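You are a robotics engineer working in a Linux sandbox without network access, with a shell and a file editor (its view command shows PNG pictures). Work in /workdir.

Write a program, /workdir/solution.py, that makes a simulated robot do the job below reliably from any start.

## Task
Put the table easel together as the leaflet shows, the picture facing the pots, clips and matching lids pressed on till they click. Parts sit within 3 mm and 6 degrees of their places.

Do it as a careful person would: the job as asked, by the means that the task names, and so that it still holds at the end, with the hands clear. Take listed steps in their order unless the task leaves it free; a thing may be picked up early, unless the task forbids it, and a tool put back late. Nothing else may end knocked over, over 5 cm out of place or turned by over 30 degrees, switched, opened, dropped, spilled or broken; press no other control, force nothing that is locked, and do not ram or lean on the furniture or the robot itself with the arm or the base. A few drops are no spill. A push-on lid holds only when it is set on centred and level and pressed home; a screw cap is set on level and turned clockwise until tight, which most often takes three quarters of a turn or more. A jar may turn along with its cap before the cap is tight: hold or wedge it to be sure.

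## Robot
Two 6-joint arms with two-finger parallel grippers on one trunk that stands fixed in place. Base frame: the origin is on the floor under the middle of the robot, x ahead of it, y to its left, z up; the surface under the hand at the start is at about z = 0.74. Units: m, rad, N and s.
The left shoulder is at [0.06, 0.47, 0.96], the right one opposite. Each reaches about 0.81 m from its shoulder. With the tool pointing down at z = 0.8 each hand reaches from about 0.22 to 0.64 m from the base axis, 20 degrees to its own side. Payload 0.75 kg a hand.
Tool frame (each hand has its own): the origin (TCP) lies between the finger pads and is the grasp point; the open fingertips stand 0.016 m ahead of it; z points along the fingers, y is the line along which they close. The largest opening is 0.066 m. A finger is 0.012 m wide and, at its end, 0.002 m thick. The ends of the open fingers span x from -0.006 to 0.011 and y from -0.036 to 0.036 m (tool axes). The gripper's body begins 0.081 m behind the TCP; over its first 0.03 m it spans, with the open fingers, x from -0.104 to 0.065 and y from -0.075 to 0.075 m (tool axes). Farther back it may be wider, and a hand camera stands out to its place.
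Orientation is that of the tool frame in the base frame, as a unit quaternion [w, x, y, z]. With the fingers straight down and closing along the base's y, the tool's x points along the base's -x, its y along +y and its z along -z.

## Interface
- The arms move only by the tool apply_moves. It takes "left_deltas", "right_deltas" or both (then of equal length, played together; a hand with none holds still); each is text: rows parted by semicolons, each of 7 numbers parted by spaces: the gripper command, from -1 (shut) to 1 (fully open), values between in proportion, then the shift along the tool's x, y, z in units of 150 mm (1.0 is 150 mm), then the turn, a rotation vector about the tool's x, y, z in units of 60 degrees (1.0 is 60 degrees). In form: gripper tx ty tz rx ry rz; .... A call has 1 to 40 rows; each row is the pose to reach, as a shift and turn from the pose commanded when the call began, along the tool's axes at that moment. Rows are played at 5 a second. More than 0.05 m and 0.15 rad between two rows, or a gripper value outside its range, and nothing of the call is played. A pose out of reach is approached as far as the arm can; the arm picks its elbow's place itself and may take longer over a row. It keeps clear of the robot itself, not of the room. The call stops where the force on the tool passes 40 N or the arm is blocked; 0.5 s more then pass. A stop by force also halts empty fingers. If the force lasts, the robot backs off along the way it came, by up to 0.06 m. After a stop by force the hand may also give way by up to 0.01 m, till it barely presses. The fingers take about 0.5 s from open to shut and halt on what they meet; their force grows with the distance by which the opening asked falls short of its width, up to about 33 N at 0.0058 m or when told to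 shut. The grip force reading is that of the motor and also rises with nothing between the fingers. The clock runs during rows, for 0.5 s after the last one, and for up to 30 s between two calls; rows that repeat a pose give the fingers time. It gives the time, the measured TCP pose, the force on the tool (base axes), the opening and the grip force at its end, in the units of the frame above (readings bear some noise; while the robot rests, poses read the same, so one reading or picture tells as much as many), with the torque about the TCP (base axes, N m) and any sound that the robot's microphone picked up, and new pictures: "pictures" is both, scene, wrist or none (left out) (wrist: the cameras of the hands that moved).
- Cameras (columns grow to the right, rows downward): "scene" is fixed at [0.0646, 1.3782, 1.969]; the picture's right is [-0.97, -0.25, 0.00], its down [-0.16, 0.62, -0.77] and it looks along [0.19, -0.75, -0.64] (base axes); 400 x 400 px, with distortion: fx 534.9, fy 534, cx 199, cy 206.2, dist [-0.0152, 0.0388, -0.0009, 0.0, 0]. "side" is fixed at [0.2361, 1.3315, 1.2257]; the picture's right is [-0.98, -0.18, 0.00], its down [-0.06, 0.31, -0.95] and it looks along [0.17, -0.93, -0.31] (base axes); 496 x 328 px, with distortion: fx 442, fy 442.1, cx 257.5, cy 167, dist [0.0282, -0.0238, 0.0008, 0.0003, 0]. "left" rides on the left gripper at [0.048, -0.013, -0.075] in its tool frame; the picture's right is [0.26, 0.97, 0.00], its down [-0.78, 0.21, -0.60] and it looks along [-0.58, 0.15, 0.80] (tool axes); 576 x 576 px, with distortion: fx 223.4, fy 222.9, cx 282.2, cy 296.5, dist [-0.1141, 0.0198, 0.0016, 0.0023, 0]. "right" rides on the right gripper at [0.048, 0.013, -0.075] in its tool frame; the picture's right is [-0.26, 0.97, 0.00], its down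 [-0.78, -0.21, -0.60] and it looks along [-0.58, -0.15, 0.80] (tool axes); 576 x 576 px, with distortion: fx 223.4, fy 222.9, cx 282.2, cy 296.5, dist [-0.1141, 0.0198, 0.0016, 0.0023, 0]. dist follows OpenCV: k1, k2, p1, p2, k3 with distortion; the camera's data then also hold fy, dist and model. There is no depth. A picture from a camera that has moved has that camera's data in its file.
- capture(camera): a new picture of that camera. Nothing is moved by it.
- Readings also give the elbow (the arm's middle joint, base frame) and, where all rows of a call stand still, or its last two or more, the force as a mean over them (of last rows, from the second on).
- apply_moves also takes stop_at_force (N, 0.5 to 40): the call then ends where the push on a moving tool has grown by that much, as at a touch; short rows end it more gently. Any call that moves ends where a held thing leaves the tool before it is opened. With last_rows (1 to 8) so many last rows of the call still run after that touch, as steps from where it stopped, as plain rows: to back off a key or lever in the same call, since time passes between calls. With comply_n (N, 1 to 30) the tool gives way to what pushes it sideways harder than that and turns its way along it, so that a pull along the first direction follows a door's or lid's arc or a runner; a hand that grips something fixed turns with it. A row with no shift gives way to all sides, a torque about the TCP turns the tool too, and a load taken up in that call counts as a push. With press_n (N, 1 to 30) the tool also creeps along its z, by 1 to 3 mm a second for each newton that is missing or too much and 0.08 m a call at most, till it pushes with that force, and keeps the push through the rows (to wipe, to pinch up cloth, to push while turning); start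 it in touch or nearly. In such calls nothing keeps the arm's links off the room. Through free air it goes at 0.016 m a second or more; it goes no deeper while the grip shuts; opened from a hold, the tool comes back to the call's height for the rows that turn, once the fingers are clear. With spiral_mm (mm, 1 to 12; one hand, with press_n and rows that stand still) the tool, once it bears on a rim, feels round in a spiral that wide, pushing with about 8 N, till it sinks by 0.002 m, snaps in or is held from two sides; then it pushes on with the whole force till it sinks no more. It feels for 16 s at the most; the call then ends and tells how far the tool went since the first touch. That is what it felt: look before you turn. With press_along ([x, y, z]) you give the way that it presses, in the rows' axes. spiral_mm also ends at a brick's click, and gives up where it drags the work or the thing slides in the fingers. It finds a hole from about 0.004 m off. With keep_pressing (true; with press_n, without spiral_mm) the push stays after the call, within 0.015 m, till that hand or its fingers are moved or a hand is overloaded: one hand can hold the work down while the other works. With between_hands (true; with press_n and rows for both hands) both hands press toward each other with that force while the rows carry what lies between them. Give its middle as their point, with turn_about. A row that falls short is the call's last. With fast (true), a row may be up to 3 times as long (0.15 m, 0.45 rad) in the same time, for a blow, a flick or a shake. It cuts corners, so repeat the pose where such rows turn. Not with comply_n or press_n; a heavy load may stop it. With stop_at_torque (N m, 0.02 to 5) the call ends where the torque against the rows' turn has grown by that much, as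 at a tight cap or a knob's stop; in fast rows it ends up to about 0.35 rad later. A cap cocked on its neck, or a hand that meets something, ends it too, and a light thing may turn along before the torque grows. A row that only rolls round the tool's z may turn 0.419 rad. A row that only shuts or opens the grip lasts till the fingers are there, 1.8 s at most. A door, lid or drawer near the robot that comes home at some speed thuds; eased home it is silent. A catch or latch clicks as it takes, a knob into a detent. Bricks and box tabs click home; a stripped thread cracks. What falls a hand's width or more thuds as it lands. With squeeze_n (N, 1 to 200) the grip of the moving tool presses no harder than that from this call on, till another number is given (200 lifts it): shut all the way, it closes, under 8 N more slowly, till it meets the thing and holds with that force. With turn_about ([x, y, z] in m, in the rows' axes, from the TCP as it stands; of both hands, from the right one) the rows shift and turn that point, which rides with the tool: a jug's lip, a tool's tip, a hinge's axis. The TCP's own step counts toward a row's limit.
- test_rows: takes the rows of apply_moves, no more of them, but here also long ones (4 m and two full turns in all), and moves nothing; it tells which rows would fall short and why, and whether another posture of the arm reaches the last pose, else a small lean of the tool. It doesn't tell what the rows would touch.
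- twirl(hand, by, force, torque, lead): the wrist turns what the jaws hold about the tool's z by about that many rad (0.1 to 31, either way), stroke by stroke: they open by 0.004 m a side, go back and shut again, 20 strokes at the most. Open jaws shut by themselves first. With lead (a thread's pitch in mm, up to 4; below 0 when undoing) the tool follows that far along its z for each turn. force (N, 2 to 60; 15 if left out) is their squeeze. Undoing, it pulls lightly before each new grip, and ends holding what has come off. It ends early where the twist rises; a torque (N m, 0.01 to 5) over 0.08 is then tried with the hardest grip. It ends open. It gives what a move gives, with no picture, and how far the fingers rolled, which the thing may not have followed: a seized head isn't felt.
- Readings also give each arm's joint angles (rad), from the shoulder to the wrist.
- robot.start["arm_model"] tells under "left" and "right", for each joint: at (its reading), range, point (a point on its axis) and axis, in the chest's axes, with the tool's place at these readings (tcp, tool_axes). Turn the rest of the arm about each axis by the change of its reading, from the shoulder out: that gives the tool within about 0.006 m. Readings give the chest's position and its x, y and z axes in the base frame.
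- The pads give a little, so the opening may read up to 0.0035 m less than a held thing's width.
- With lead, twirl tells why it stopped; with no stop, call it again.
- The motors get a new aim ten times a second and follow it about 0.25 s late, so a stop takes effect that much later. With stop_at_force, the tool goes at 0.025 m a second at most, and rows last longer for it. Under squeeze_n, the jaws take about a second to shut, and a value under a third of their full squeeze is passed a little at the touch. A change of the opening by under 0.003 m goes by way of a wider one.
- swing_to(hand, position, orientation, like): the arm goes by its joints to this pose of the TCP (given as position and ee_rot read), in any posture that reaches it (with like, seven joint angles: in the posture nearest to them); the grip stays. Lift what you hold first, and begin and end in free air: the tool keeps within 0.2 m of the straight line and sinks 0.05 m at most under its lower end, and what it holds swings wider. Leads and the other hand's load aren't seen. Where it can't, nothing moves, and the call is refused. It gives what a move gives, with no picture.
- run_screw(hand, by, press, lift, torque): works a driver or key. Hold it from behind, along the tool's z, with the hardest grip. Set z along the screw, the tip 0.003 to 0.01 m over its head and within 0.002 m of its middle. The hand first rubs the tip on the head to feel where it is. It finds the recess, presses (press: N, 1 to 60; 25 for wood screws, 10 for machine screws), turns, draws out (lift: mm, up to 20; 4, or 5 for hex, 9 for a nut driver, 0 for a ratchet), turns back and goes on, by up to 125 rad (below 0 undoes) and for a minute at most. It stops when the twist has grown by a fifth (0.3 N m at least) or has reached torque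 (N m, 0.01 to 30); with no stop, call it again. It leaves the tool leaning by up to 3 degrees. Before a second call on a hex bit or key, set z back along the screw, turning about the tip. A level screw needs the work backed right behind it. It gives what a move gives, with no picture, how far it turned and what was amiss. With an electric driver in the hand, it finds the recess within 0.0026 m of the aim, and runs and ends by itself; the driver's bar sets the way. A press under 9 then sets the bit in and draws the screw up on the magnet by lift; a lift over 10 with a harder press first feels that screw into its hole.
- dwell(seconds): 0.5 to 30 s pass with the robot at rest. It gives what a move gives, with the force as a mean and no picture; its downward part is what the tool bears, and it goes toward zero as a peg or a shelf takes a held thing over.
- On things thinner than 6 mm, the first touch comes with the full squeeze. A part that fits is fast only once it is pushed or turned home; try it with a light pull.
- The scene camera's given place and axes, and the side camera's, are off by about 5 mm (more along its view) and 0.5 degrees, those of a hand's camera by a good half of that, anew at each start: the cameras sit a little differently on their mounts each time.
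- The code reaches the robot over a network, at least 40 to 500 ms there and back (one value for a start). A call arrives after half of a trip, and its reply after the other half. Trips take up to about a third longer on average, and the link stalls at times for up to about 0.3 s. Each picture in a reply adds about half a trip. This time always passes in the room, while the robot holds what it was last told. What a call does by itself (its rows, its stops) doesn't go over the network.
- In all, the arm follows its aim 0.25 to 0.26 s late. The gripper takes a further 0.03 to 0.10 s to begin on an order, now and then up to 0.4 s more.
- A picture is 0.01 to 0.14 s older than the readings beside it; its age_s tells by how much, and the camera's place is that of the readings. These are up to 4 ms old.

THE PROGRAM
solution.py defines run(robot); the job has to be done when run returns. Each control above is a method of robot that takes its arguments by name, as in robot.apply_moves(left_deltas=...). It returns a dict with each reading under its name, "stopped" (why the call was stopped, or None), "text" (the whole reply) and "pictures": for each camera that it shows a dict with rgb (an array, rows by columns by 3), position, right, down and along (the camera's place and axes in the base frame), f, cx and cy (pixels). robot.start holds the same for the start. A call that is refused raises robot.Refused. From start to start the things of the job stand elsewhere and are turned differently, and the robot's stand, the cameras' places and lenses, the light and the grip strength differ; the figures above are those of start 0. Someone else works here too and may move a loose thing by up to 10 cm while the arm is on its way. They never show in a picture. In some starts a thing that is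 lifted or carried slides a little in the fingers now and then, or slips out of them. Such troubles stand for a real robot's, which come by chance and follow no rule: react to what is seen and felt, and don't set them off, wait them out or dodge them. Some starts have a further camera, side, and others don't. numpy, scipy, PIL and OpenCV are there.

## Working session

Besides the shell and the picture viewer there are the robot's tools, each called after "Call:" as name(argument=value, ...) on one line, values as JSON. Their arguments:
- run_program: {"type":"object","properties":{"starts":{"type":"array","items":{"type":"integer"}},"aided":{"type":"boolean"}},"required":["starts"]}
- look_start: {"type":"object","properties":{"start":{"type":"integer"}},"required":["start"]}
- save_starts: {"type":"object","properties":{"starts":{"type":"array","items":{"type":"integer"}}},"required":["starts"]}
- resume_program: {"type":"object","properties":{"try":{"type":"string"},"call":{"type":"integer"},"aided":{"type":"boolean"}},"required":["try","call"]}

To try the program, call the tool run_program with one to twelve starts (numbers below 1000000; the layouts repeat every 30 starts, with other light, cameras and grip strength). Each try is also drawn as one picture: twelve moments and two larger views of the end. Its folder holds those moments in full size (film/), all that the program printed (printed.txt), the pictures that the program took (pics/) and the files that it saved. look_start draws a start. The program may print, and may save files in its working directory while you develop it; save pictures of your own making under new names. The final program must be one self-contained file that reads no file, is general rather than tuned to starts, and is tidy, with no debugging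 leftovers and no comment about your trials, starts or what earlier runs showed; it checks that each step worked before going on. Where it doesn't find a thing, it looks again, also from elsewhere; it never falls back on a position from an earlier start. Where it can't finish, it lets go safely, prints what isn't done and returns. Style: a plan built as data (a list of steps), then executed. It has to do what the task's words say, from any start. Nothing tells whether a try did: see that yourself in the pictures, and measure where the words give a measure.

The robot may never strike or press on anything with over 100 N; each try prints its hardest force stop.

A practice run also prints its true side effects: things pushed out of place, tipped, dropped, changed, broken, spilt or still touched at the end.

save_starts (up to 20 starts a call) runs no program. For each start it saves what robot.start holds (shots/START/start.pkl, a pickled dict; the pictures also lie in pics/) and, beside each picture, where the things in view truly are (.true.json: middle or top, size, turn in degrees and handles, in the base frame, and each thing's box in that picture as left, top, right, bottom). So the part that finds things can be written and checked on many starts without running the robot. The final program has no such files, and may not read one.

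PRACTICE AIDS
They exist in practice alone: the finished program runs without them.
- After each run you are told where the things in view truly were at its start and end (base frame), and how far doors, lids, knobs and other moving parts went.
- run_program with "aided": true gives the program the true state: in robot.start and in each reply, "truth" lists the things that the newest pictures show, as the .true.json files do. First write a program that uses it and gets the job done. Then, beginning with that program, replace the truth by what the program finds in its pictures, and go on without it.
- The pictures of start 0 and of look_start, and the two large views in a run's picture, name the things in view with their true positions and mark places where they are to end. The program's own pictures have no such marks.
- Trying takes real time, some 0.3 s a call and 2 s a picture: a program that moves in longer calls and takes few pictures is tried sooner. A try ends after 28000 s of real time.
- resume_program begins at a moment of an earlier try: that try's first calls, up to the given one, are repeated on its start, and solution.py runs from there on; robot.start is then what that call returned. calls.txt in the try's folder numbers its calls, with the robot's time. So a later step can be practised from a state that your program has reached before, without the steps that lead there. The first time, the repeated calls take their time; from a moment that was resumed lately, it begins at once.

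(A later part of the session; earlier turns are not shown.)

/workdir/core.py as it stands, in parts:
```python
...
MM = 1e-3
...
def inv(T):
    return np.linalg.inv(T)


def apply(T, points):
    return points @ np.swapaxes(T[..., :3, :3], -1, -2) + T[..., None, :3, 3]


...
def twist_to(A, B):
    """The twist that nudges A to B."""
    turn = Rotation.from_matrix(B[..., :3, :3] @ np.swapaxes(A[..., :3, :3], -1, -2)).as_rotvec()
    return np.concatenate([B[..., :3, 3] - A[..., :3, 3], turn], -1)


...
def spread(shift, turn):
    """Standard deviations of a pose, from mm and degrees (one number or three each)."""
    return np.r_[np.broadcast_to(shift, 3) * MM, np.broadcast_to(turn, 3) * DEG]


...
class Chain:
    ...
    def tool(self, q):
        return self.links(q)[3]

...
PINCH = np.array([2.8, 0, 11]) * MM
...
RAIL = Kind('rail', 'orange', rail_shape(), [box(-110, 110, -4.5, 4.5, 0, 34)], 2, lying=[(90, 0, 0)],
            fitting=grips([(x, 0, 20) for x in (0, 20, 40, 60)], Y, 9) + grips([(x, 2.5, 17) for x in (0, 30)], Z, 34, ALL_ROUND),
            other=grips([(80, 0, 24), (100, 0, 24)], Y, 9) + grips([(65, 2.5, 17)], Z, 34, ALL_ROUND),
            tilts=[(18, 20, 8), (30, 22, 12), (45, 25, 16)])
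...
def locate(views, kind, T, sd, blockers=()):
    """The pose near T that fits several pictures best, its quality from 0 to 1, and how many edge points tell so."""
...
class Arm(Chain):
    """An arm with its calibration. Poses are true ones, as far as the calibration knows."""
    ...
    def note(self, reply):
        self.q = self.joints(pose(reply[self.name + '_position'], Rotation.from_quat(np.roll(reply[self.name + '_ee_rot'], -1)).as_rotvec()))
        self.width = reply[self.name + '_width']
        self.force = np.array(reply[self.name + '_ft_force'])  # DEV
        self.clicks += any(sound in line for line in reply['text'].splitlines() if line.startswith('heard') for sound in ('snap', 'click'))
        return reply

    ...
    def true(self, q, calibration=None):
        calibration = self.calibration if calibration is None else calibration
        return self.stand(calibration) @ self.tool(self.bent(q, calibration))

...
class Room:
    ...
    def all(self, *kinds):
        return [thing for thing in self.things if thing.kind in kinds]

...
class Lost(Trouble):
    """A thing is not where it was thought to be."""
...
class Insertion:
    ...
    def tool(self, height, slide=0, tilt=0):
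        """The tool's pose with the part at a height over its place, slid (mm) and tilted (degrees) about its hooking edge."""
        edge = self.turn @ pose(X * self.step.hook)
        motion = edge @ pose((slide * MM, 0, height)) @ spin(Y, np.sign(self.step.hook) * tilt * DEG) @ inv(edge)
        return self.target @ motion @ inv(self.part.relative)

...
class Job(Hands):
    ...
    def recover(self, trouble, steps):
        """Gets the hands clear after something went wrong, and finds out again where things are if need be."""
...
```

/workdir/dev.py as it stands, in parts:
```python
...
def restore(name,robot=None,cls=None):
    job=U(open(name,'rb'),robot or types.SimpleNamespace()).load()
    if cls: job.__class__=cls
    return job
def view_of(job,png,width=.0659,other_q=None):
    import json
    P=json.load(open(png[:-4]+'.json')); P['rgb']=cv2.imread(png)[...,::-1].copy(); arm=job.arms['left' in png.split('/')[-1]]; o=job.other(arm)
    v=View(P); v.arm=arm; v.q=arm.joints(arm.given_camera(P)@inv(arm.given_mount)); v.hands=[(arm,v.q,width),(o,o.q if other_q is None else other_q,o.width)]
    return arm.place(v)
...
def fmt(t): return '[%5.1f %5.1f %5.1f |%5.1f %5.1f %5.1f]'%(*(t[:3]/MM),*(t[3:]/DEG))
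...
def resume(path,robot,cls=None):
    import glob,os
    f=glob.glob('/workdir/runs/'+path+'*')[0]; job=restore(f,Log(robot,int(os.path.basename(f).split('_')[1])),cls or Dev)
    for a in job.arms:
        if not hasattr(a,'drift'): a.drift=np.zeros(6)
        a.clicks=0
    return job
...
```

View /workdir/v/a.png

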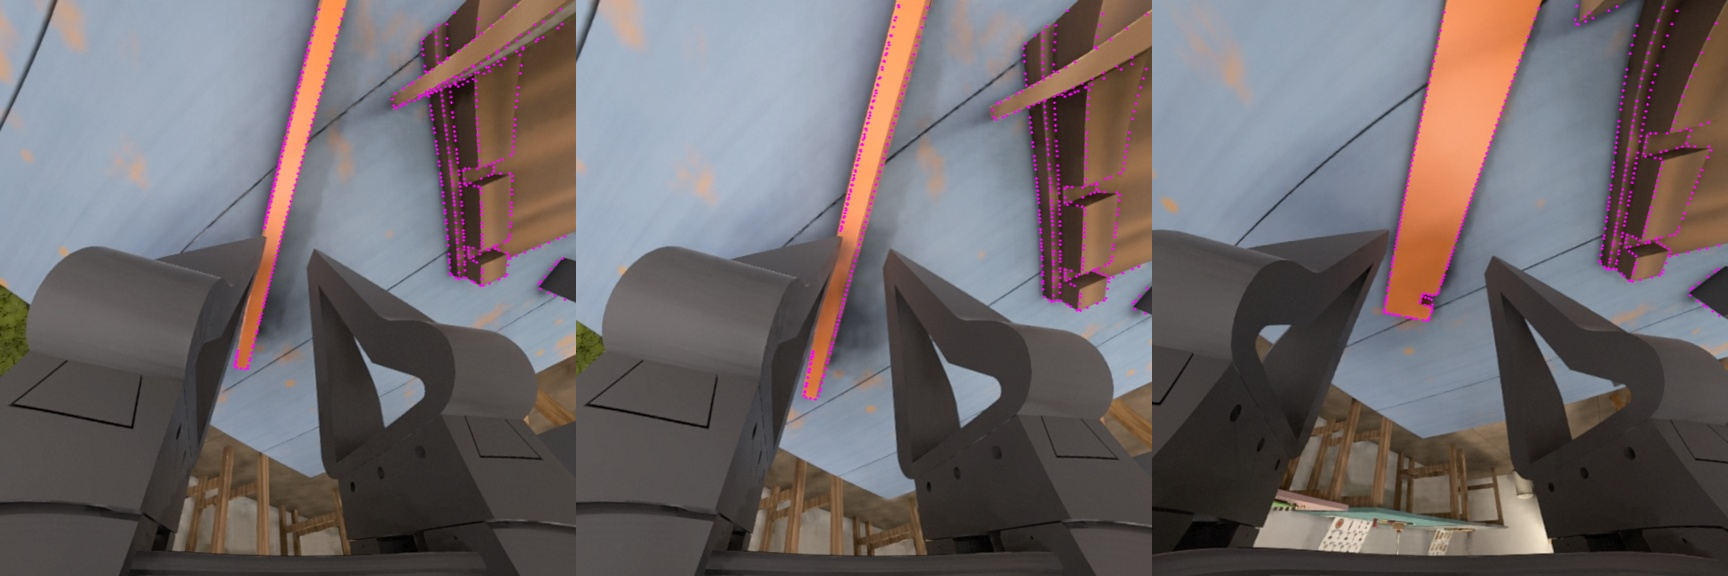

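```bash
cd /workdir; export OMP_NUM_THREADS=1 OPENBLAS_NUM_THREADS=1; ls runs/031_start10/pics/*.png | sed 's/.*\///' | tr '\n' ' '; grep -n capture runs/031_start10/calls.txt | awk '{print $1}' | cut -d: -f2 | tr '\n' ' '
```

```text
000_left.png 000_right.png 000_scene.png 000_side.png 005_right.png 007_right.png 010_right.png 013_right.png 015_right.png 018_right.png 020_right.png 023_right.png 025_left.png 028_left.png 030_left.png 033_left.png 036_left.png 038_left.png 041_left.png 043_left.png 046_left.png 048_left.png 055_left.png 062_left.png 065_left.png 067_left.png 074_left.png 077_left.png 079_left.png 086_left.png 089_right.png 091_right.png 098_right.png 102_right.png 103_left.png 108_right.png 109_left.png 115_right.png 116_left.png 118_right.png 120_right.png 126_right.png 130_right.png 131_left.png 136_right.png 137_left.png 143_right.png 144_left.png 146_left.png 148_left.png 154_left.png 157_left.png 158_right.png 164_left.png 165_right.png 170_right.png 171_left.png 174_left.png 176_left.png 186_left.png 188_left.png 190_left.png 192_left.png 195_left.png 204_left.png 207_left.png 209_left.png 212_left.png 214_left.png 219_left.png 223_right.png 225_right.png 233_right.png 239_right.png 252_right.png 257_right.png 264_right.png 266_right.png 268_right.png 273_right.png 282_right.png 288_right.png 4 6 8 10 12 14 16 18 20 22 24 26 28 30 32 34 36 38 43 49 51 53 59 61 63 69 71 73 79 82 83 88 89 94 95 97 99 104 107 108 113 114 119 120 122 124 129 132 133 138 139 144 145 147 149 158 160 162 164 166 175 177 179 181 183 188 191 193 200 205 213 217 223 225 227 232 237 243 
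```

```bash
cd /workdir; export OMP_NUM_THREADS=1 OPENBLAS_NUM_THREADS=1; cat >> dev.py <<'E'
def pic_of(run,call):
    import glob
    caps=[int(l.split()[0]) for l in open('/workdir/runs/%s/calls.txt'%run) if 'capture' in l]
    return [f for f in sorted(glob.glob('/workdir/runs/%s/pics/*.png'%run)) if '/000_' not in f][caps.index(call)]
E
cat > t12.py <<'E'
from dev import *
np.set_printoptions(precision=3,suppress=True,linewidth=160)
j=restore('runs/031_start10/ck_170_trouble.pkl',cls=Job)
r,l=j.arms; t=[t for t in j.all(RAIL) if t.carrier is None][0]
j0=restore('runs/031_start10/ck_145_top_rail.pkl',cls=Job); t0=[t for t in j0.all(RAIL) if t.carrier is None][0]
print(t0.T,t.T)
V=[]
for c in (147,149,158,160,162,164,166):
    v=view_of(j,pic_of('031_start10',c),.021); V.append(v)
    T,q,n=locate([v],RAIL,t0.T,spread([8,8,.3],[.3,.3,3]))
    print(c,fmt(twist_to(t0.T,T)),round(q,2),n,'pinch in rail',apply(inv(T)@v.arm.true(v.q),PINCH[None])[0]/MM)
E
python3 t12.py
```

```text
[[-0.585 -0.811 -0.005  0.609]
 [ 0.811 -0.585 -0.008  0.538]
 [ 0.003 -0.009  1.     0.741]
 [ 0.     0.     0.     1.   ]] [[-0.609 -0.793  0.015  0.612]
 [ 0.793 -0.608  0.021  0.545]
 [-0.008  0.025  1.     0.742]
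 [ 0.     0.     0.     1.   ]]
147 [ -1.3   2.3  -0.0 |  0.0   0.1  -0.1] 0.94 213 pinch in rail [ 9.728 -1.695 79.607]
149 [ -1.5   2.6  -0.0 | -0.0   0.0  -0.1] 0.87 224 pinch in rail [ 6.103 -2.365 49.347]
158 [ -1.1   4.3  -0.0 |  0.0  -0.0   1.7] 0.82 120 pinch in rail [-54.754  74.683 175.673]
160 [ -1.2   3.9  -0.0 |  0.1  -0.1   1.7] 0.78 130 pinch in rail [ 76.004  48.917 177.042]
162 [ -1.0   4.2  -0.0 |  0.0  -0.0   1.7] 0.82 122 pinch in rail [-52.682  76.336 174.846]
164 [ -1.3   4.5  -0.0 | -0.1   0.2   1.6] 0.94 124 pinch in rail [16.287  6.575 59.453]
166 [  9.1   2.4  -0.1 | -0.3   0.6   1.5] 0.88 123 pinch in rail [18.2    8.33  40.158]
```

```bash
cd /workdir; cat > solution.py <<'E'
import sys; sys.path.insert(0,'/workdir')
from dev import *
np.set_printoptions(precision=3,suppress=True,linewidth=160)
def run(robot):
    job=resume('031_start10/ck_152',robot); job.verbose=False
    arm=job.arms[1]; note=Arm.note
    def n(s,reply):
        note(s,reply)
        print(job.robot.n,s.name,[l[:200] for l in reply['text'].split('\n') if not l.startswith(('left_','right_','chest','clock'))]); return reply
    Arm.note=n
    fol=Arm.follow
    def f(s,path,*a,**k):
        r=fol(s,path,*a,**k); print('   miss',s.q-path[-1],fmt(twist_to(s.tool(path[-1]),s.tool(s.q)))); return r
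    Arm.follow=f
    job.recover(Lost([t for t in job.all(RAIL) if t.carrier is None][0],'x'),job.steps)
E
```

```text
(no output)
```

Call:
resume_program(try="031_start10", call=152)

```text
start 10: the program ran to its end; ended at 331 s after 10 calls; force stops 0; side effects: none; picture: runs/032_start10/film.png
truly, at the start (base frame, m): easel base middle [0.52, 0.076, 0.75], turned 176.0 degrees; green easel side middle [0.58, -0.177, 0.833], turned -87.0 degrees; green easel side middle [0.583, -0.247, 0.833], turned -87.0 degrees; orange cross rail middle [0.63, 0.313, 0.757], turned -122.0 degrees; orange cross rail middle [0.296, 0.241, 0.757], turned -89.0 degrees; picture board middle [0.585, 0.363, 0.828], turned -104.0 degrees; yellow paint pot middle [0.344, -0.245, 0.762], turned -146.0 degrees; red paint pot middle [0.689, -0.083, 0.762], turned -3.0 degrees; brown paint pot middle [0.477, -0.319, 0.762], turned -81.0 degrees; black picture clip middle [0.409, 0.377, 0.755], turned 127.0 degrees; black picture clip middle [0.361, 0.468, 0.755], turned 5.0 degrees; yellow pot lid middle [0.442, -0.148, 0.746], turned -120.0 degrees; red pot lid middle [0.459, -0.224, 0.746], turned 15.0 degrees; brown pot lid middle [0.352, -0.159, 0.746], turned 90.0 degrees; slotted rest middle [0.534, 0.376, 0.753], turned -104.0 degrees
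truly, at the end (base frame, m): easel base middle [0.444, 0.072, 0.75], turned -23.0 degrees; green easel side middle [0.372, 0.134, 0.824], turned -23.0 degrees; green easel side middle [0.538, 0.063, 0.823], turned -23.0 degrees; orange cross rail middle [0.604, 0.543, 0.757], turned 127.0 degrees; orange cross rail middle [0.467, 0.126, 0.895], turned 157.0 degrees; picture board middle [0.585, 0.363, 0.828], turned -104.0 degrees; yellow paint pot middle [0.344, -0.245, 0.762], turned -146.0 degrees; red paint pot middle [0.689, -0.083, 0.762], turned -3.0 degrees; brown paint pot middle [0.477, -0.319, 0.762], turned -81.0 degrees; black picture clip middle [0.409, 0.377, 0.755], turned 127.0 degrees; black picture clip middle [0.361, 0.468, 0.755], turned 5.0 degrees; yellow pot lid middle [0.442, -0.148, 0.746], turned -120.0 degrees; red pot lid middle [0.459, -0.224, 0.746], turned 15.0 degrees; brown pot lid middle [0.352, -0.159, 0.746], turned 90.0 degrees; slotted rest middle [0.534, 0.376, 0.753], turned -104.0 degrees
   #153 apply_moves stopped: stopped in row 1 (left hand): the held thing left the tool; the commanded pose is now the measured one []
153 right ["right joints allow a turn about the tool's z of: [4.712, -1.222]", 'stopped in row 1 (left hand): the held thing left the tool; the commanded pose is now the measured one']
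   miss [ 0.13   0.256 -0.079  0.107 -0.183 -0.153] [ -1.3  80.2 -109.1 |  0.2  -0.3   0.1]
154 left ["left joints allow a turn about the tool's z of: [4.887, -1.047]"]
   miss [ 0.001  0.031  0.004 -0.004 -0.001 -0.001] [ -0.4   0.2 -17.9 | -0.1   1.9  -0.1]
155 right []
156 right ["right joints allow a turn about the tool's z of: [2.967, -2.967]"]
   miss [ 0.005 -0.005 -0.    -0.001  0.005  0.003] [ -1.6   1.1   1.3 | -0.1   0.0   0.1]
157 left ["left joints allow a turn about the tool's z of: [4.887, -1.047]"]
   miss [ 0.001  0.028  0.008  0.004 -0.006  0.003] [ -0.4  -1.5 -17.1 | -0.4   1.6   0.1]
159 left ["left joints allow a turn about the tool's z of: [5.411, -0.524]"]
   miss [ 0.002  0.023  0.005 -0.015 -0.007  0.003] [ -2.3   0.6 -14.3 |  0.1   1.6  -0.1]
161 left ["left joints allow a turn about the tool's z of: [5.236, -0.698]"]
   miss [-0.001  0.026  0.005 -0.007  0.    -0.001] [ -2.8   0.6 -13.9 | -0.2   1.8  -0.1]
```

```bash
cd /workdir; grep -n -A75 '^brown pot' runs/031_start2/log.txt | head -100 | cut -c1-170
```

```text
159:brown pot
160-  leg brown pot [ 0.71 -0.29  0.74] right [ 0.  0. 25.] lean 35 variant 13 [ 0.51 -0.11  0.75] True None
161-  #364 confirm brown pot True [  0.1   0.7  -1.4 | -0.1   1.9   0.2]
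162-  #366 confirm brown pot True [  0.2  -0.2  -0.1 | -0.2   0.2  -0.0]
163-    look   [[1.7, -1.0, 25.6]] [ 0.1 -0.9  0.4] [12.7 11.1 -8.4] [0.89 0.65]
164-    line   [[0.6, -2.3, 26.4]] [-0.3 -0.5  0.4] [10.9 10.7 -5.4] []
165-    close  [[1.7, -1.0, 19.6]] [ 0.1 -0.6  0.3] [-1.3 -1.   4.4] []
166-    close  [[0.8, -1.0, 19.4]] [-0.  -0.5  0.2] [0.1 1.  0.4] []
167-    in     [[-2.7, -1.7, 11.4]] [-0.5  0.6 -0.1] [-12.6 -10.8  15.6] []
168-    look   [[-1.1, -0.4, 11.5]] [-0.3  0.6 -0.4] [-12.6 -10.8  15.6] [0.9  0.69]
169-    look   [[0.9, -1.9, 21.1]] [-0.4 -0.4 -0.1] [  0.  -1. -10.] [0.89 0.68]
170-    line   [[2.7, -1.0, 20.8]] [ 0.2 -1.   0.6] [ 5.2  5.6 -9. ] []
171-    close  [[2.0, -1.6, 21.5]] [ 0.1 -0.8  0.4] [ 4.6  2.6 -5.3] []
172-    close  [[-0.2, -2.2, 15.4]] [-0.2 -0.1  0.2] [-1.  -0.3  4.2] []
173-    in     [[-3.1, -2.1, 11.4]] [-0.3  0.6 -0. ] [-8.3 -6.2 12.7] []
174-    look   [[-1.2, -0.5, 11.7]] [-0.2  0.8 -0.3] [-8.3 -6.2 12.7] [0.9  0.67]
175-    look   [[1.0, -1.3, 22.0]] [ 0.1 -0.3 -0.2] [ 0.  -0.5 -9.7] [0.9 0.7]
176-    line   [[2.9, -2.2, 20.9]] [-0.2 -0.8  0.2] [ 7.8  6.9 -8.3] []
177-    close  [[2.6, -1.7, 21.1]] [-0.4 -0.9 -0. ] [-1.9 -0.7 -5.3] []
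178-    close  [[2.0, -1.2, 13.2]] [ 0.1 -0.6 -0.1] [-4.  -5.   5.3] []
179-    in     [[-4.0, -2.3, 11.8]] [-0.1  0.7  0.6] [-11.5  -8.4  14.2] []
180-    look   [[-1.2, -0.7, 12.0]] [-0.2  0.7  0. ] [-11.5  -8.4  14.2] [0.9  0.71]
181-    look   [[0.4, -0.7, 21.5]] [ 0.3 -0.5  0.2] [-0.7 -0.5 -9.1] [0.9  0.67]
182-    line   [[1.4, -2.0, 21.5]] [-0.3 -0.8 -0. ] [11.3 12.  -8.6] []
183-    close  [[0.4, -1.7, 22.2]] [-0.2 -0.5  0.3] [ 8.6  7.  -4.8] []
184-    close  [[1.3, -0.8, 13.3]] [ 0.1 -0.6  0.1] [-0.9 -1.1  4.9] []
185-    in     [[-4.0, -0.5, 12.8]] [-0.1  0.8 -0. ] [-6.1 -5.2 12.7] []
186-    look   [[-4.3, 0.1, 12.8]] [-0.2  0.8 -0. ] [-6.1 -5.2 12.7] [0.9  0.65]
187-the brown pot does not go in
188:brown pot
189-  leg brown pot [ 0.51 -0.1   0.84] right [ 0.  0. 25.] lean 35 variant 0 [ 0.42 -0.22  0.74] False None
190-  #419 confirm brown pot True [  5.0   1.2  -0.3 | -1.2   0.3  -0.7]
191-  leg brown pot [ 0.42 -0.21  0.74] right [ 0.  0. 25.] lean 5 variant 0 [ 0.51 -0.11  0.75] True None
192-  #421 confirm brown pot True [  1.1   0.3  -1.2 |  0.1   0.1   0.1]
193-  #423 confirm brown pot True [ -0.5  -0.1   0.0 | -0.4   0.3  -0.1]
194-    look   [[0.9, -2.4, 25.5]] [ 0.3 -0.4  0.4] [-17.2 -13.    1.8] [0.9  0.74]
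195-    line   [[-1.0, -3.2, 26.6]] [-0.4 -0.2 -0.1] [-6.2 -4.3 -4.2] []
196-    close  [[-2.5, -1.4, 26.7]] [-0.1  0.2  0.3] [ 7.7  5.7 -2. ] []
197-    close  [[-2.5, -1.5, 21.8]] [-0.1  0.5  0.1] [4.9 3.8 4.2] []
198-    in     [[0.8, -0.6, -0.5]] [-0.2 -0.4 -0.2] [4.8 3.1 8.6] []
199-    look   [[0.6, -0.0, -0.6]] [ 0.  -0.1  0.1] [4.8 3.1 8.6] [0.91 0.7 ]
200-    down   [[0.1, -0.4, -0.5]] [-0.1 -0.2 -0. ] [-10.   -6.8  12. ] []
201-    ease   [[-0.1, -0.4, -0.6]] [-0.1 -0.  -0.1] [11.2  8.2 12.2] []
202-    left [-0.6 -0.6 -1.7 -0.5  0.9  0. ] [np.float64(0.82), np.float64(0.82)]
203-yellow lid
204-  leg yellow lid [ 0.52 -0.52  0.74] right [0. 0. 8.] lean 0 variant 23 [ 0.36 -0.08  0.78] True None
205-  #446 confirm yellow lid True [ -0.3   0.2   0.8 | -0.2   0.4   0.0]
206-  #448 confirm yellow lid True [ -0.1   0.1   0.2 |  0.4   0.4   0.0]
207-    look   [[-3.2, -3.1, 20.9]] [-0.8 -0.4  0.8] [-10.  -11.5   1.8] [0.89 0.66 0.77]
208-    line   [[-7.9, -1.6, 20.5]] [-0.2 -5.1  0.2] [-11.5 -13.7   0.8] []
209-    close  [[-7.9, -0.2, 20.2]] [-0.2 -5.   0.2] [ 8.3 11.3 -2.5] []
210-    close  [[-6.7, -0.4, 15.7]] [-0.1 -4.6  0.1] [-0.6  0.2 -0.2] []
211-   #462 apply_moves stopped: None ['heard: snap']
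212-    in     [[-0.8, -0.1, 1.9]] [-0.2 -0.1  0. ] [ 9.9 10.5  2.9] []
213-    look   [[-1.1, 0.2, 1.9]] [-0.2 -2.3 -0. ] [ 9.9 10.5  2.9] [0.9  0.   0.68]
214-    down   [[-1.4, -0.5, 1.2]] [-0.1  0.3  0.1] [ 5.1  3.7 17.7] []
215-    ease   [[-1.3, -0.5, 1.3]] [-0.1  0.3  0.1] [ 3.7  4.5 14.9] []
216-    left [-0.2  1.1 -1.9  2.3  0.9 -0. ] [0.2 0.7 0.  0.7 0.5 0. ] [np.float64(0.76), np.float64(0.76)]
217-red lid
218-  leg red lid [ 0.4  -0.45  0.74] right [0. 0. 8.] lean 0 variant 19 [ 0.44 -0.09  0.78] True None
219-  #472 confirm red lid True [ -0.8   0.4   0.8 |  0.2  -0.3  -0.2]
220-  #474 confirm red lid False [  0.0   0.0   0.0 |  0.0   0.0   0.0]
221-the red lid is not in its place
222-red lid
223-  leg red lid [ 0.36 -0.4   0.74] right [0. 0. 8.] lean 0 variant 12 [ 0.44 -0.09  0.78] True None
224-  #486 confirm red lid True [  1.1   0.3   0.4 | -0.4  -0.2  -0.0]
225-  #488 confirm red lid True [ -0.2  -0.3   0.2 |  0.2   0.4  -0.0]
226-    look   [[4.9, 1.5, 18.4]] [-0.8  0.2  0.5] [-12.9 -13.2   2.2] [0.93 0.48 0.72]
227-    line   [[-3.2, 1.8, 17.1]] [ 0.8 -4.7  0.3] [15.7 14.6 -5.1] []
228-    close  [[-4.0, 0.7, 15.8]] [ 0.4 -4.7  0.3] [12.4 10.1 -4.2] []
229-    close  [[-2.8, 0.3, 15.9]] [ 0.1 -5.  -0. ] [12.5 10.6 -3. ] []
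230-   #501 apply_moves stopped: None ['heard: snap']
231-    in     [[1.1, -0.4, 2.3]] [ 0.1 -0.5 -0.2] [-12.8 -14.2  10.6] []
232-    look   [[1.2, -0.8, 2.3]] [ 0.   1.7 -0.1] [-12.8 -14.2  10.6] [0.9  0.   0.67]
233-    down   [[0.9, -0.6, 1.7]] [0.  0.1 0. ] [ 4.1  2.8 16.1] []
234-    ease   [[0.8, -0.7, 1.9]] [-0.1  0.  -0.1] [15.2 12.5 -2. ] []
235-    left [ 0.3  0.9 -2.   0.5 -2.2  0. ] [ 0.5  0.5 -0.1  0.5 -0.3  0. ] [np.float64(0.73), np.float64(0.72)]
236-brown lid
237-  leg brown lid [ 0.39 -0.35  0.74] right [0. 0. 8.] lean 5 variant 15 [ 0.51 -0.11  0.78] True None
238-  #511 confirm brown lid True [ -0.2  -0.7  -0.2 |  0.1   0.3  -0.1]
239-  #513 confirm brown lid True [  0.1   0.1   0.1 |  0.1  -0.4  -0.0]
240-    look   [[-3.2, -1.4, 20.6]] [-0.6 -0.5  0.1] [-20.6 -14.2  -0.1] [0.94 0.73 0.77]
241-    line   [[-7.0, -1.6, 19.2]] [-0.4 -5.   0.5] [-23.6 -18.4   0.3] []
242-    close  [[-5.6, -0.9, 14.3]] [-0.4 -5.3  0.2] [24.8 20.1 -2.9] []
243-    close  [[-5.7, -0.6, 14.1]] [-0.3 -5.1  0.2] [11.4  8.2 -3.2] []
244-   #526 apply_moves stopped: None ['heard: snap']
245-    in     [[-1.3, -0.5, 0.6]] [-0.2 -0.2  0.1] [20.5 14.7  0.1] []
246-    look   [[-1.4, -0.2, 0.8]] [ 0.  -1.4  0.2] [20.5 14.7  0.1] [0.93 0.   0.75]
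247-    down   [[-1.3, -0.3, -0.1]] [ 0.1  0.1 -0.1] [-2.6 -2.7 11. ] []
248-    ease   [[-1.1, -0.3, 0.6]] [-0.1  0.1 -0.1] [-7.7 -5.3 -5.1] []
249-    left [-0.5  0.3 -1.   1.1 -0.  -0. ] [ 0.8  0.4 -0.1  0.5 -0.5  0. ] [np.float64(0.8), np.float64(0.81)]
250-END not done: [] cpu 122
```

```bash
cd /workdir; sed -n '/^yellow pot/,$p' runs/031_start23/log.txt | grep -v 'line  \|confirm\|ease  ' | cut -c1-150 | head -130
```

```text
yellow pot
  leg yellow pot [ 0.69 -0.21  0.74] right [ 0.  0. 25.] lean 35 variant 14 [0.27 0.07 0.75] True None
    look   [[-0.8, 2.2, 26.6]] [ 0.5  0.7 -0. ] [ -9.8 -17.    3.3] [0.91 0.66]
    close  [[-0.5, 0.2, 19.1]] [ 0.1 -0.1  0.1] [3.2 3.7 3. ] []
    close  [[-1.0, -0.7, 18.2]] [-0.4  0.2 -0.2] [ 3.6  6.1 -6.9] []
    in     [[-1.7, 2.3, 12.2]] [0.2 0.3 0.2] [-2.7 -7.  10.7] []
    look   [[-0.6, 1.3, 12.3]] [0.7 0.3 0.5] [-2.7 -7.  10.7] [0.89 0.69]
    look   [[-1.6, 1.4, 28.5]] [0.8 0.6 0.9] [ 1.6  3.5 -7. ] [0.92 0.69]
    close  [[-0.6, -0.4, 20.2]] [-0.1  0.3  0.2] [ -6.6 -12.5   3.1] []
    close  [[0.3, 0.6, 19.2]] [ 0.  -0.  -0.3] [ 8.4 14.7 -6.2] []
    in     [[-2.3, 2.3, 12.2]] [0.4 0.9 0.4] [-3.3 -9.3 11.8] []
    look   [[-0.8, 1.0, 12.3]] [0.5 1.3 0.7] [-3.3 -9.3 11.8] [0.89 0.68]
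    look   [[-1.8, -0.2, 27.0]] [0.3 1.3 1.1] [-2.7 -2.6 -8. ] [0.91 0.66]
    close  [[0.4, -1.5, 17.9]] [ 0.  -0.2  0.1] [2.  3.1 4. ] []
    close  [[-1.1, 0.3, 20.5]] [-0.2  0.4 -0.3] [-5.5 -9.2 -2.5] []
    in     [[-1.9, 2.8, 12.6]] [ 0.4  0.5 -0.2] [ -6.3 -14.5  11.6] []
    look   [[-0.8, 1.5, 12.8]] [0.  0.7 0.3] [ -6.3 -14.5  11.6] [0.89 0.66]
    look   [[-2.1, -0.2, 26.9]] [-0.3  0.9  0.7] [-2.1 -3.  -7.7] [0.91 0.67]
    close  [[-0.3, 0.2, 23.8]] [ 0.2  0.  -0.1] [3.2 3.4 4.6] []
    close  [[-0.8, -1.6, 15.5]] [-0.4 -0.   0.1] [-11.1 -16.7   4.6] []
    in     [[-3.7, 4.0, 13.5]] [ 0.8  0.8 -0.1] [-3.8 -8.8 11.1] []
    look   [[-3.8, 4.8, 13.4]] [ 0.6  1.  -0.1] [-3.8 -8.8 11.1] [0.89 0.67]
the yellow pot does not go in
yellow pot
  leg yellow pot [0.28 0.08 0.85] right [ 0.  0. 25.] lean 35 variant 0 [ 0.35 -0.18  0.74] False None
  leg yellow pot [ 0.36 -0.17  0.74] right [ 0.  0. 25.] lean 15 variant 0 [0.28 0.08 0.75] True None
    look   [[-0.4, -0.3, 25.5]] [ 0.  -0.4  0.2] [ -7.4 -19.3   0.9] [0.93 0.73]
    close  [[-1.4, 0.2, 24.8]] [0.2 0.3 0.2] [ 3.5 10.8  1. ] []
    close  [[1.8, -1.3, 12.0]] [-0.6 -0.4 -0.3] [ -7.4 -14.2   2.2] []
    in     [[-4.9, 2.6, 12.9]] [0.4 0.9 0.1] [ 2.5  4.7 11.2] []
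    look   [[-5.9, 2.4, 13.3]] [0.6 1.5 0.1] [ 2.5  4.7 11.2] [0.94 0.72]
    look   [[-9.2, 2.6, 28.8]] [0.7 4.1 0.3] [-0.6 -2.5 -8.1] [0.94 0.73]
    close  [[-1.6, 1.0, 21.5]] [ 0.2  0.3 -0. ] [ 9.2 23.8 -4.4] []
    close  [[-0.7, -1.6, 20.7]] [-0.3  0.2  0.4] [-2.2 -6.3  0.7] []
    in     [[-0.3, -0.5, 1.3]] [-0.2 -0.2 -0.1] [2.  5.5 5.6] []
    look   [[-1.1, 0.1, 0.9]] [ 0.3  0.4 -0.1] [2.  5.5 5.6] [0.95 0.72]
    down   [[-1.5, 0.8, 1.1]] [ 0.1  0.1 -0.1] [ -8.4 -20.6  10.1] []
    left [-0.7  1.8 -0.8  1.2  0.9 -0. ] [np.float64(0.68), np.float64(0.68)]
red pot
  leg red pot [0.6  0.05 0.74] left [ 0.  0. 25.] lean 45 variant 7 [0.33 0.03 0.75] True None
the red pot is not in its place
red pot
  leg red pot [ 0.63 -0.04  0.74] right [ 0.  0. 25.] lean 60 variant 16 [0.33 0.03 0.75] True None
    look   [[-1.8, -3.0, 26.0]] [0.1 5.4 0.3] [2.4 3.8 3.3] [0.89 0.73]
    close  [[-1.5, -0.3, 20.3]] [0.  0.1 0.1] [3.1 3.6 3.4] []
    close  [[0.0, -0.3, 18.4]] [-0.2 -0.1 -0.1] [ 6.8  7.4 -7.9] []
    in     [[-2.9, 2.6, 12.4]] [0.4 0.7 0.3] [-11.5 -14.8  14.2] []
    look   [[-1.7, 1.5, 12.7]] [0.5 0.4 0.5] [-11.5 -14.8  14.2] [0.91 0.73]
    look   [[-3.6, 2.4, 29.1]] [0.9 1.  0.5] [ 9.8 11.5 -9.5] [0.91 0.75]
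    close  [[0.0, -0.8, 19.0]] [-0.3 -0.1 -0.1] [-1.1 -0.5  4.4] []
    close  [[-2.2, 3.0, 23.2]] [0.5 0.4 0.1] [-6.  -6.1 -2.2] []
    in     [[-3.7, 4.6, 13.2]] [ 0.8  0.9 -0.3] [ -9.  -10.7  12.4] []
    look   [[-4.0, 5.1, 13.4]] [ 0.3  0.5 -0.3] [ -9.  -10.7  12.4] [0.91 0.72]
    look   [[-5.8, 6.1, 27.0]] [ 0.7  1.4 -0.3] [ 7.8  8.9 -9.5] [0.9  0.69]
    close  [[-0.8, 1.4, 25.2]] [0.2 0.2 0.2] [ 2.9  4.  -2.6] []
    close  [[0.8, -1.7, 14.2]] [-0.2  0.  -0. ] [3.  2.9 3.4] []
    in     [[-3.7, 5.7, 13.2]] [ 0.7  0.9 -0.3] [ -6.8 -10.2  12. ] []
    look   [[-3.7, 5.7, 13.4]] [ 0.5  0.5 -0.3] [ -6.8 -10.2  12. ] [0.91 0.71]
    look   [[-5.2, 6.4, 27.2]] [ 0.7  1.1 -0.2] [10.3 12.6 -9.9] [0.91 0.75]
    close  [[-1.8, 3.4, 26.3]] [ 0.8  0.4 -0.2] [3.8 1.1 2.8] []
    close  [[-0.1, -3.4, 12.9]] [-0.9 -0.2  0.3] [0.3 0.2 4.1] []
    in     [[-4.5, 5.8, 13.4]] [ 0.9  0.9 -0. ] [ -9.3 -10.   12.2] []
    look   [[-5.0, 6.1, 13.4]] [ 0.7  1.1 -0. ] [ -9.3 -10.   12.2] [0.9  0.66]
the red pot does not go in
red pot
  leg red pot [0.34 0.04 0.79] right [ 0.  0. 25.] lean 60 variant 0 [ 0.36 -0.22  0.74] False None
the right arm finds no free way
red pot
  leg red pot [0.34 0.04 0.87] right [ 0.  0. 25.] lean 60 variant 0 [ 0.32 -0.18  0.74] False None
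  leg red pot [ 0.32 -0.17  0.74] right [ 0.  0. 25.] lean 5 variant 0 [0.33 0.03 0.75] True None
    look   [[-0.8, -0.9, 26.4]] [-0.1  0.3  0.4] [-12.2 -21.5   0.3] [0.9  0.68]
    close  [[-1.8, 0.0, 19.7]] [-0.   0.3  0.1] [1.8 5.6 4.8] []
    close  [[0.9, -0.9, 17.5]] [-0.3 -0.3  0.1] [13.4 25.1 -5.4] []
    in     [[-0.7, 0.6, 10.8]] [ 0.2 -0.   0. ] [-2.8 -5.8 13.3] []
    look   [[-1.2, 0.9, 10.6]] [ 0.3  0.  -0. ] [-2.8 -5.8 13.3] [0.91 0.66]
    down   [[0.4, -1.2, -0.9]] [-0.2 -0.   0. ] [-0.3 -0.3  9.5] []
    left [ 0.1 -0.1 -1.7 -1.4 -1.2 -0. ] [np.float64(0.71), np.float64(0.72)]
brown pot
  leg brown pot [ 0.31 -0.08  0.74] right [ 0.  0. 25.] lean 0 variant 0 [ 0.39 -0.01  0.75] True None
    look   [[-3.0, -1.8, 26.0]] [ 0.6 -0.4  0.4] [-13.9 -21.4   1.6] [0.92 0.69]
    close  [[-2.9, -1.5, 25.3]] [-0.1  0.1  0.2] [11.4 17.4 -3. ] []
    close  [[-1.8, -0.5, 19.0]] [-0.1  0.3  0.2] [15.1 22.4 -3.4] []
    in     [[0.8, 0.7, 0.1]] [ 0.1 -0.2 -0. ] [3.5 4.6 3.8] []
    look   [[0.7, -0.2, -0.1]] [ 0.1 -0.3  0.2] [3.5 4.6 3.8] [0.91 0.67]
    down   [[-0.2, 0.3, -0.8]] [0.1 0.1 0.1] [-10.  -14.7   9.3] []
    left [ 0.6  1.  -1.6  0.8 -1.6 -0. ] [np.float64(0.75), np.float64(0.74)]
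yellow lid
no hand can bring the yellow lid there
yellow lid
  leg yellow lid [ 0.59 -0.08  0.74] right [0. 0. 8.] lean 20 variant 16 [0.28 0.08 0.78] True None
    look   [[-2.0, -2.2, 15.7]] [0.1 1.1 0.3] [2.4 4.9 2.9] [0.95 0.53 0.83]
    close  [[-4.9, 0.6, 16.4]] [ 0.1 -5.  -0. ] [11.3 23.1 -2.2] []
    close  [[-5.3, -0.6, 16.2]] [-0.2 -4.9  0. ] [ -8.4 -18.9   0.7] []
   #521 apply_moves stopped: None ['heard: snap']
    in     [[-0.4, 0.9, -0.3]] [-0.4  0.1  0.1] [ 6.4  7.4 13.8] []
    look   [[-0.3, 0.6, 0.2]] [-0.3 -1.3  0.1] [ 6.4  7.4 13.8] [0.94 0.   0.72]
    down   [[-0.5, 0.7, 0.3]] [-0.   0.4  0.1] [ 6.2  8.9 11. ] []
    left [-0.7  1.1 -0.1  1.1  1.1  0. ] [-0.4  0.9  0.4  0.  -0.  -0. ] [np.float64(0.79), np.float64(0.79)]
red lid
  leg red lid [ 0.44 -0.11  0.74] right [0. 0. 8.] lean 5 variant 14 [0.34 0.03 0.78] True None
    look   [[-2.4, -1.3, 20.1]] [ 0.3 -0.1  0.4] [ -9.8 -17.1   0.7] [0.93 0.51 0.76]
    close  [[-6.2, -0.8, 19.0]] [-0.4 -4.9  0. ] [ 1.7  1.9 -4.2] []
    close  [[-5.4, -0.9, 15.6]] [-0.1 -5.  -0. ] [ -7.2 -11.8  -4. ] []
   #546 apply_moves stopped: None ['heard: snap']
    in     [[-0.3, -0.0, 1.5]] [0.1 0.2 0.4] [10.9 21.1  1.2] []
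    look   [[-0.4, -0.9, 1.4]] [0.1 0.3 0.5] [10.9 21.1  1.2] [0.93 0.   0.61]
    down   [[-0.2, -0.3, 1.3]] [-0.   0.2  0.2] [ -6.7 -15.3  11.7] []
    left [ 0.3 -0.1 -0.6 -1.  -1.7 -0. ] [-0.4  0.5  0.2  0.7  0.3  0. ] [np.float64(0.71), np.float64(0.69)]
brown lid
  leg brown lid [ 0.27 -0.42  0.74] right [0. 0. 8.] lean 0 variant 6 [ 0.39 -0.01  0.78] True None
    look   [[3.0, 1.9, 21.2]] [-0.6  0.1  0.1] [-13.9 -20.6  -0.9] [0.91 0.6  0.74]
    close  [[-1.5, -1.0, 22.7]] [-0.1 -5.7  0.1] [12.4 18.2 -2.1] []
    close  [[-4.7, -0.2, 8.6]] [ 0.2 -4.9  0.1] [3.5 4.7 5.9] []
   #572 apply_moves stopped: None ['heard: snap']
    in     [[0.5, -0.7, 1.6]] [-0.1 -0.1 -0.2] [-12.5 -19.4   7. ] []
    look   [[0.8, -0.0, 1.7]] [-0.4 -0.1 -0.1] [-12.5 -19.4   7. ] [0.92 0.   0.62]
    down   [[-0.5, -0.2, 1.3]] [-0.1 -0.1  0.3] [10.2 13.7 14.2] []
    left [ 0.2  0.7 -0.9  0.3 -1.3 -0. ] [-0.6 -0.6  0.4 -0.1  0.4  0. ] [np.float64(0.7), np.float64(0.7)]
END not done: [] cpu 147
```

```bash
cd /workdir; head -22 runs/031_start21/log.txt | cut -c1-170; grep -B14 -A8 'not quite' runs/031_start18/log.txt | cut -c1-190; grep -h 'slide' runs/031*/log.txt | sort | uniq -c
```

```text
  base [0.57 0.05] -2 -> [0.43 0.07] -22 ['rail', 'red pot', 'clip']
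  leg rail [0.64 0.3  0.74] left [100.   0.  24.] lean 0 variant 9 [0.58 0.55 0.74] True None
  #36 confirm rail True [  0.9   1.1  -1.4 | -0.1   1.6   0.2]
  #38 confirm rail True [ -0.1   0.2  -0.2 | -0.1   0.3  -0.0]
  #49 confirm rail True [ -0.8   0.7   0.4 |  2.0   0.3  -0.1]
  leg red pot [0.32 0.11 0.74] left [ 0.  0. 18.] lean 0 variant 1 [0.29 0.3  0.74] True None
  #51 confirm red pot True [  0.5   0.0  -1.5 |  0.0   0.8  -0.1]
  #53 confirm red pot True [  0.2  -0.1  -0.1 | -0.3   0.0   0.0]
  #64 confirm red pot True [ -1.0   0.7  -2.2 |  0.4   1.1  -0.0]
  leg clip [0.35 0.19 0.74] left [ 0.  0. 20.] lean 0 variant 1 [0.38 0.29 0.74] True None
  #66 confirm clip True [  0.4  -0.9  -0.9 |  0.4   0.1   0.1]
  #68 confirm clip True [  0.0   0.1  -0.1 |  0.3  -0.2   0.1]
  #79 confirm clip True [  1.1   1.9  -0.7 |  1.2  -0.2  -0.4]
  slide right True 10 of 15
  #82 confirm base True [ -0.2   0.6   1.4 |  0.2  -0.0  -0.0]
  #84 confirm base True [ -0.1  -0.0  -0.0 | -0.1   0.0   0.0]
the base is not between the fingers
  #97 confirm rail True [ -0.5   0.2  -0.1 | -0.0  -0.0  -0.0]
  #97 confirm yellow pot True [ -0.1  -0.4  -1.2 |  0.1  -0.1  -0.0]
  base [0.57 0.05] -2 -> [0.41 0.09] -22 []
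  slide right True 14 of 17
  #100 confirm base True [ -0.4   0.3   1.1 |  0.1  -0.1  -0.1]
  leg rail [0.48 0.33 0.74] left [20.  0. 20.] lean 20 variant 0 [0.45 0.   0.76] True None
  #207 confirm rail True [  2.8   0.9   3.7 | -2.3  -4.8   0.1]
  #209 confirm rail True [  0.3  -0.1  -0.6 | -0.4  -0.1  -0.1]
    look   [[2.5, -1.6, 30.9], [2.5, -0.8, 33.1]] [-0.1 -0.7  0.2] [ 2.2 -5.   4.2] [0.88 0.86 0.83 0.93]
    line   [[-1.6, 0.5, 37.7], [-1.6, 0.7, 37.1]] [0.4 0.2 0.1] [-4.9  6.5 -0.9] []
    close  [[-0.5, -1.1, 30.7], [-0.5, -1.0, 30.3]] [-0.1  0.1  0. ] [ 1.  -0.1  3.4] []
    close  [[0.5, 0.5, 25.1], [0.5, 0.0, 26.0]] [-0.1 -0.3 -0.1] [-5.   7.6  4.1] []
    in     [[0.3, 0.9, 11.4], [0.3, 1.4, 10.9]] [0.2 0.1 0.2] [ 4.9 -9.8  7.7] []
    look   [[0.4, 1.6, 11.3], [0.4, 1.4, 11.2]] [ 0.1  0.  -0.1] [ 4.9 -9.8  7.7] [0.88 0.87 0.76 0.93]
    down   [[-1.7, 1.7, 12.4], [-1.7, 2.0, 9.7]] [0.3 0.8 0.1] [  3.3 -11.5  18. ] []
    ease   [[-0.2, 1.0, 11.3], [-0.2, 0.5, 10.5]] [-0.4  0.2 -0.2] [-12.7  20.    3.3] []
    left [ 0.1 -0.1 -0.2 -0.2  0.1  0.4] [-0.2  0.4 -0.1 -0.2  0.3  0.4] [ 0.8 -1.8  6.4 -3.4 -3.7 -0.8] [np.float64(0.53), np.float64(0.96)]
    left [ 0.2 -0.6  0.2 -0.2 -0.1  0.6] [ 0.3  0.  -0.2  0.2  0.2  0.2] [ 1.1 -2.5  6.7 -5.1 -3.4 -1. ] [np.float64(0.38), np.float64(0.93)]
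    left [ 0.2 -0.1  0.2 -0.2  0.3  0.3] [ 0.6 -0.  -0.4 -0.7  0.5 -0.9] [ 1.  -2.5  6.5 -4.2 -3.5 -1. ] [np.float64(0.79), np.float64(0.92)]
the lower rail is not quite in its place
lower rail
  leg rail [0.45 0.   0.77] right [ 0.  0. 20.] lean 10 variant 5 [0.45 0.01 0.76] True None
  #242 confirm rail True [  0.4  -0.1   0.3 |  0.5  -0.0  -0.1]
  #244 confirm rail True [  0.1   0.0   0.4 | -0.0   0.0   0.0]
    look   [[-0.4, -2.3, 33.6], [-0.4, -0.4, 33.2]] [-0.2  0.1  0.6] [-17.4 -23.   -1. ] [0.89 0.5  0.85 0.79]
    line   [[-0.5, -1.9, 35.1], [-0.5, -0.3, 35.1]] [-0.3 -0.   0.5] [-16.8 -22.8  -2.1] []
    close  [[-0.5, -1.1, 27.0], [-0.5, -0.3, 26.0]] [-0.2  0.3  0.3] [-15.5 -20.    1.6] []
    close  [[0.2, -0.3, 24.6], [0.2, 0.2, 25.8]] [-0.1 -0.4  0.2] [18.7 24.2 -4. ] []
      1   slide left False 19 of 23
      1   slide left True 11 of 11
      1   slide left True 24 of 33
      1   slide left True 31 of 31
      1   slide right False 17 of 31
      1   slide right True 10 of 15
      1   slide right True 13 of 13
      2   slide right True 14 of 17
      1   slide right True 15 of 15
      3   slide right True 17 of 17
      1   slide right True 25 of 25
      1   slide right True 3 of 3
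      1   slide right True 5 of 5
```

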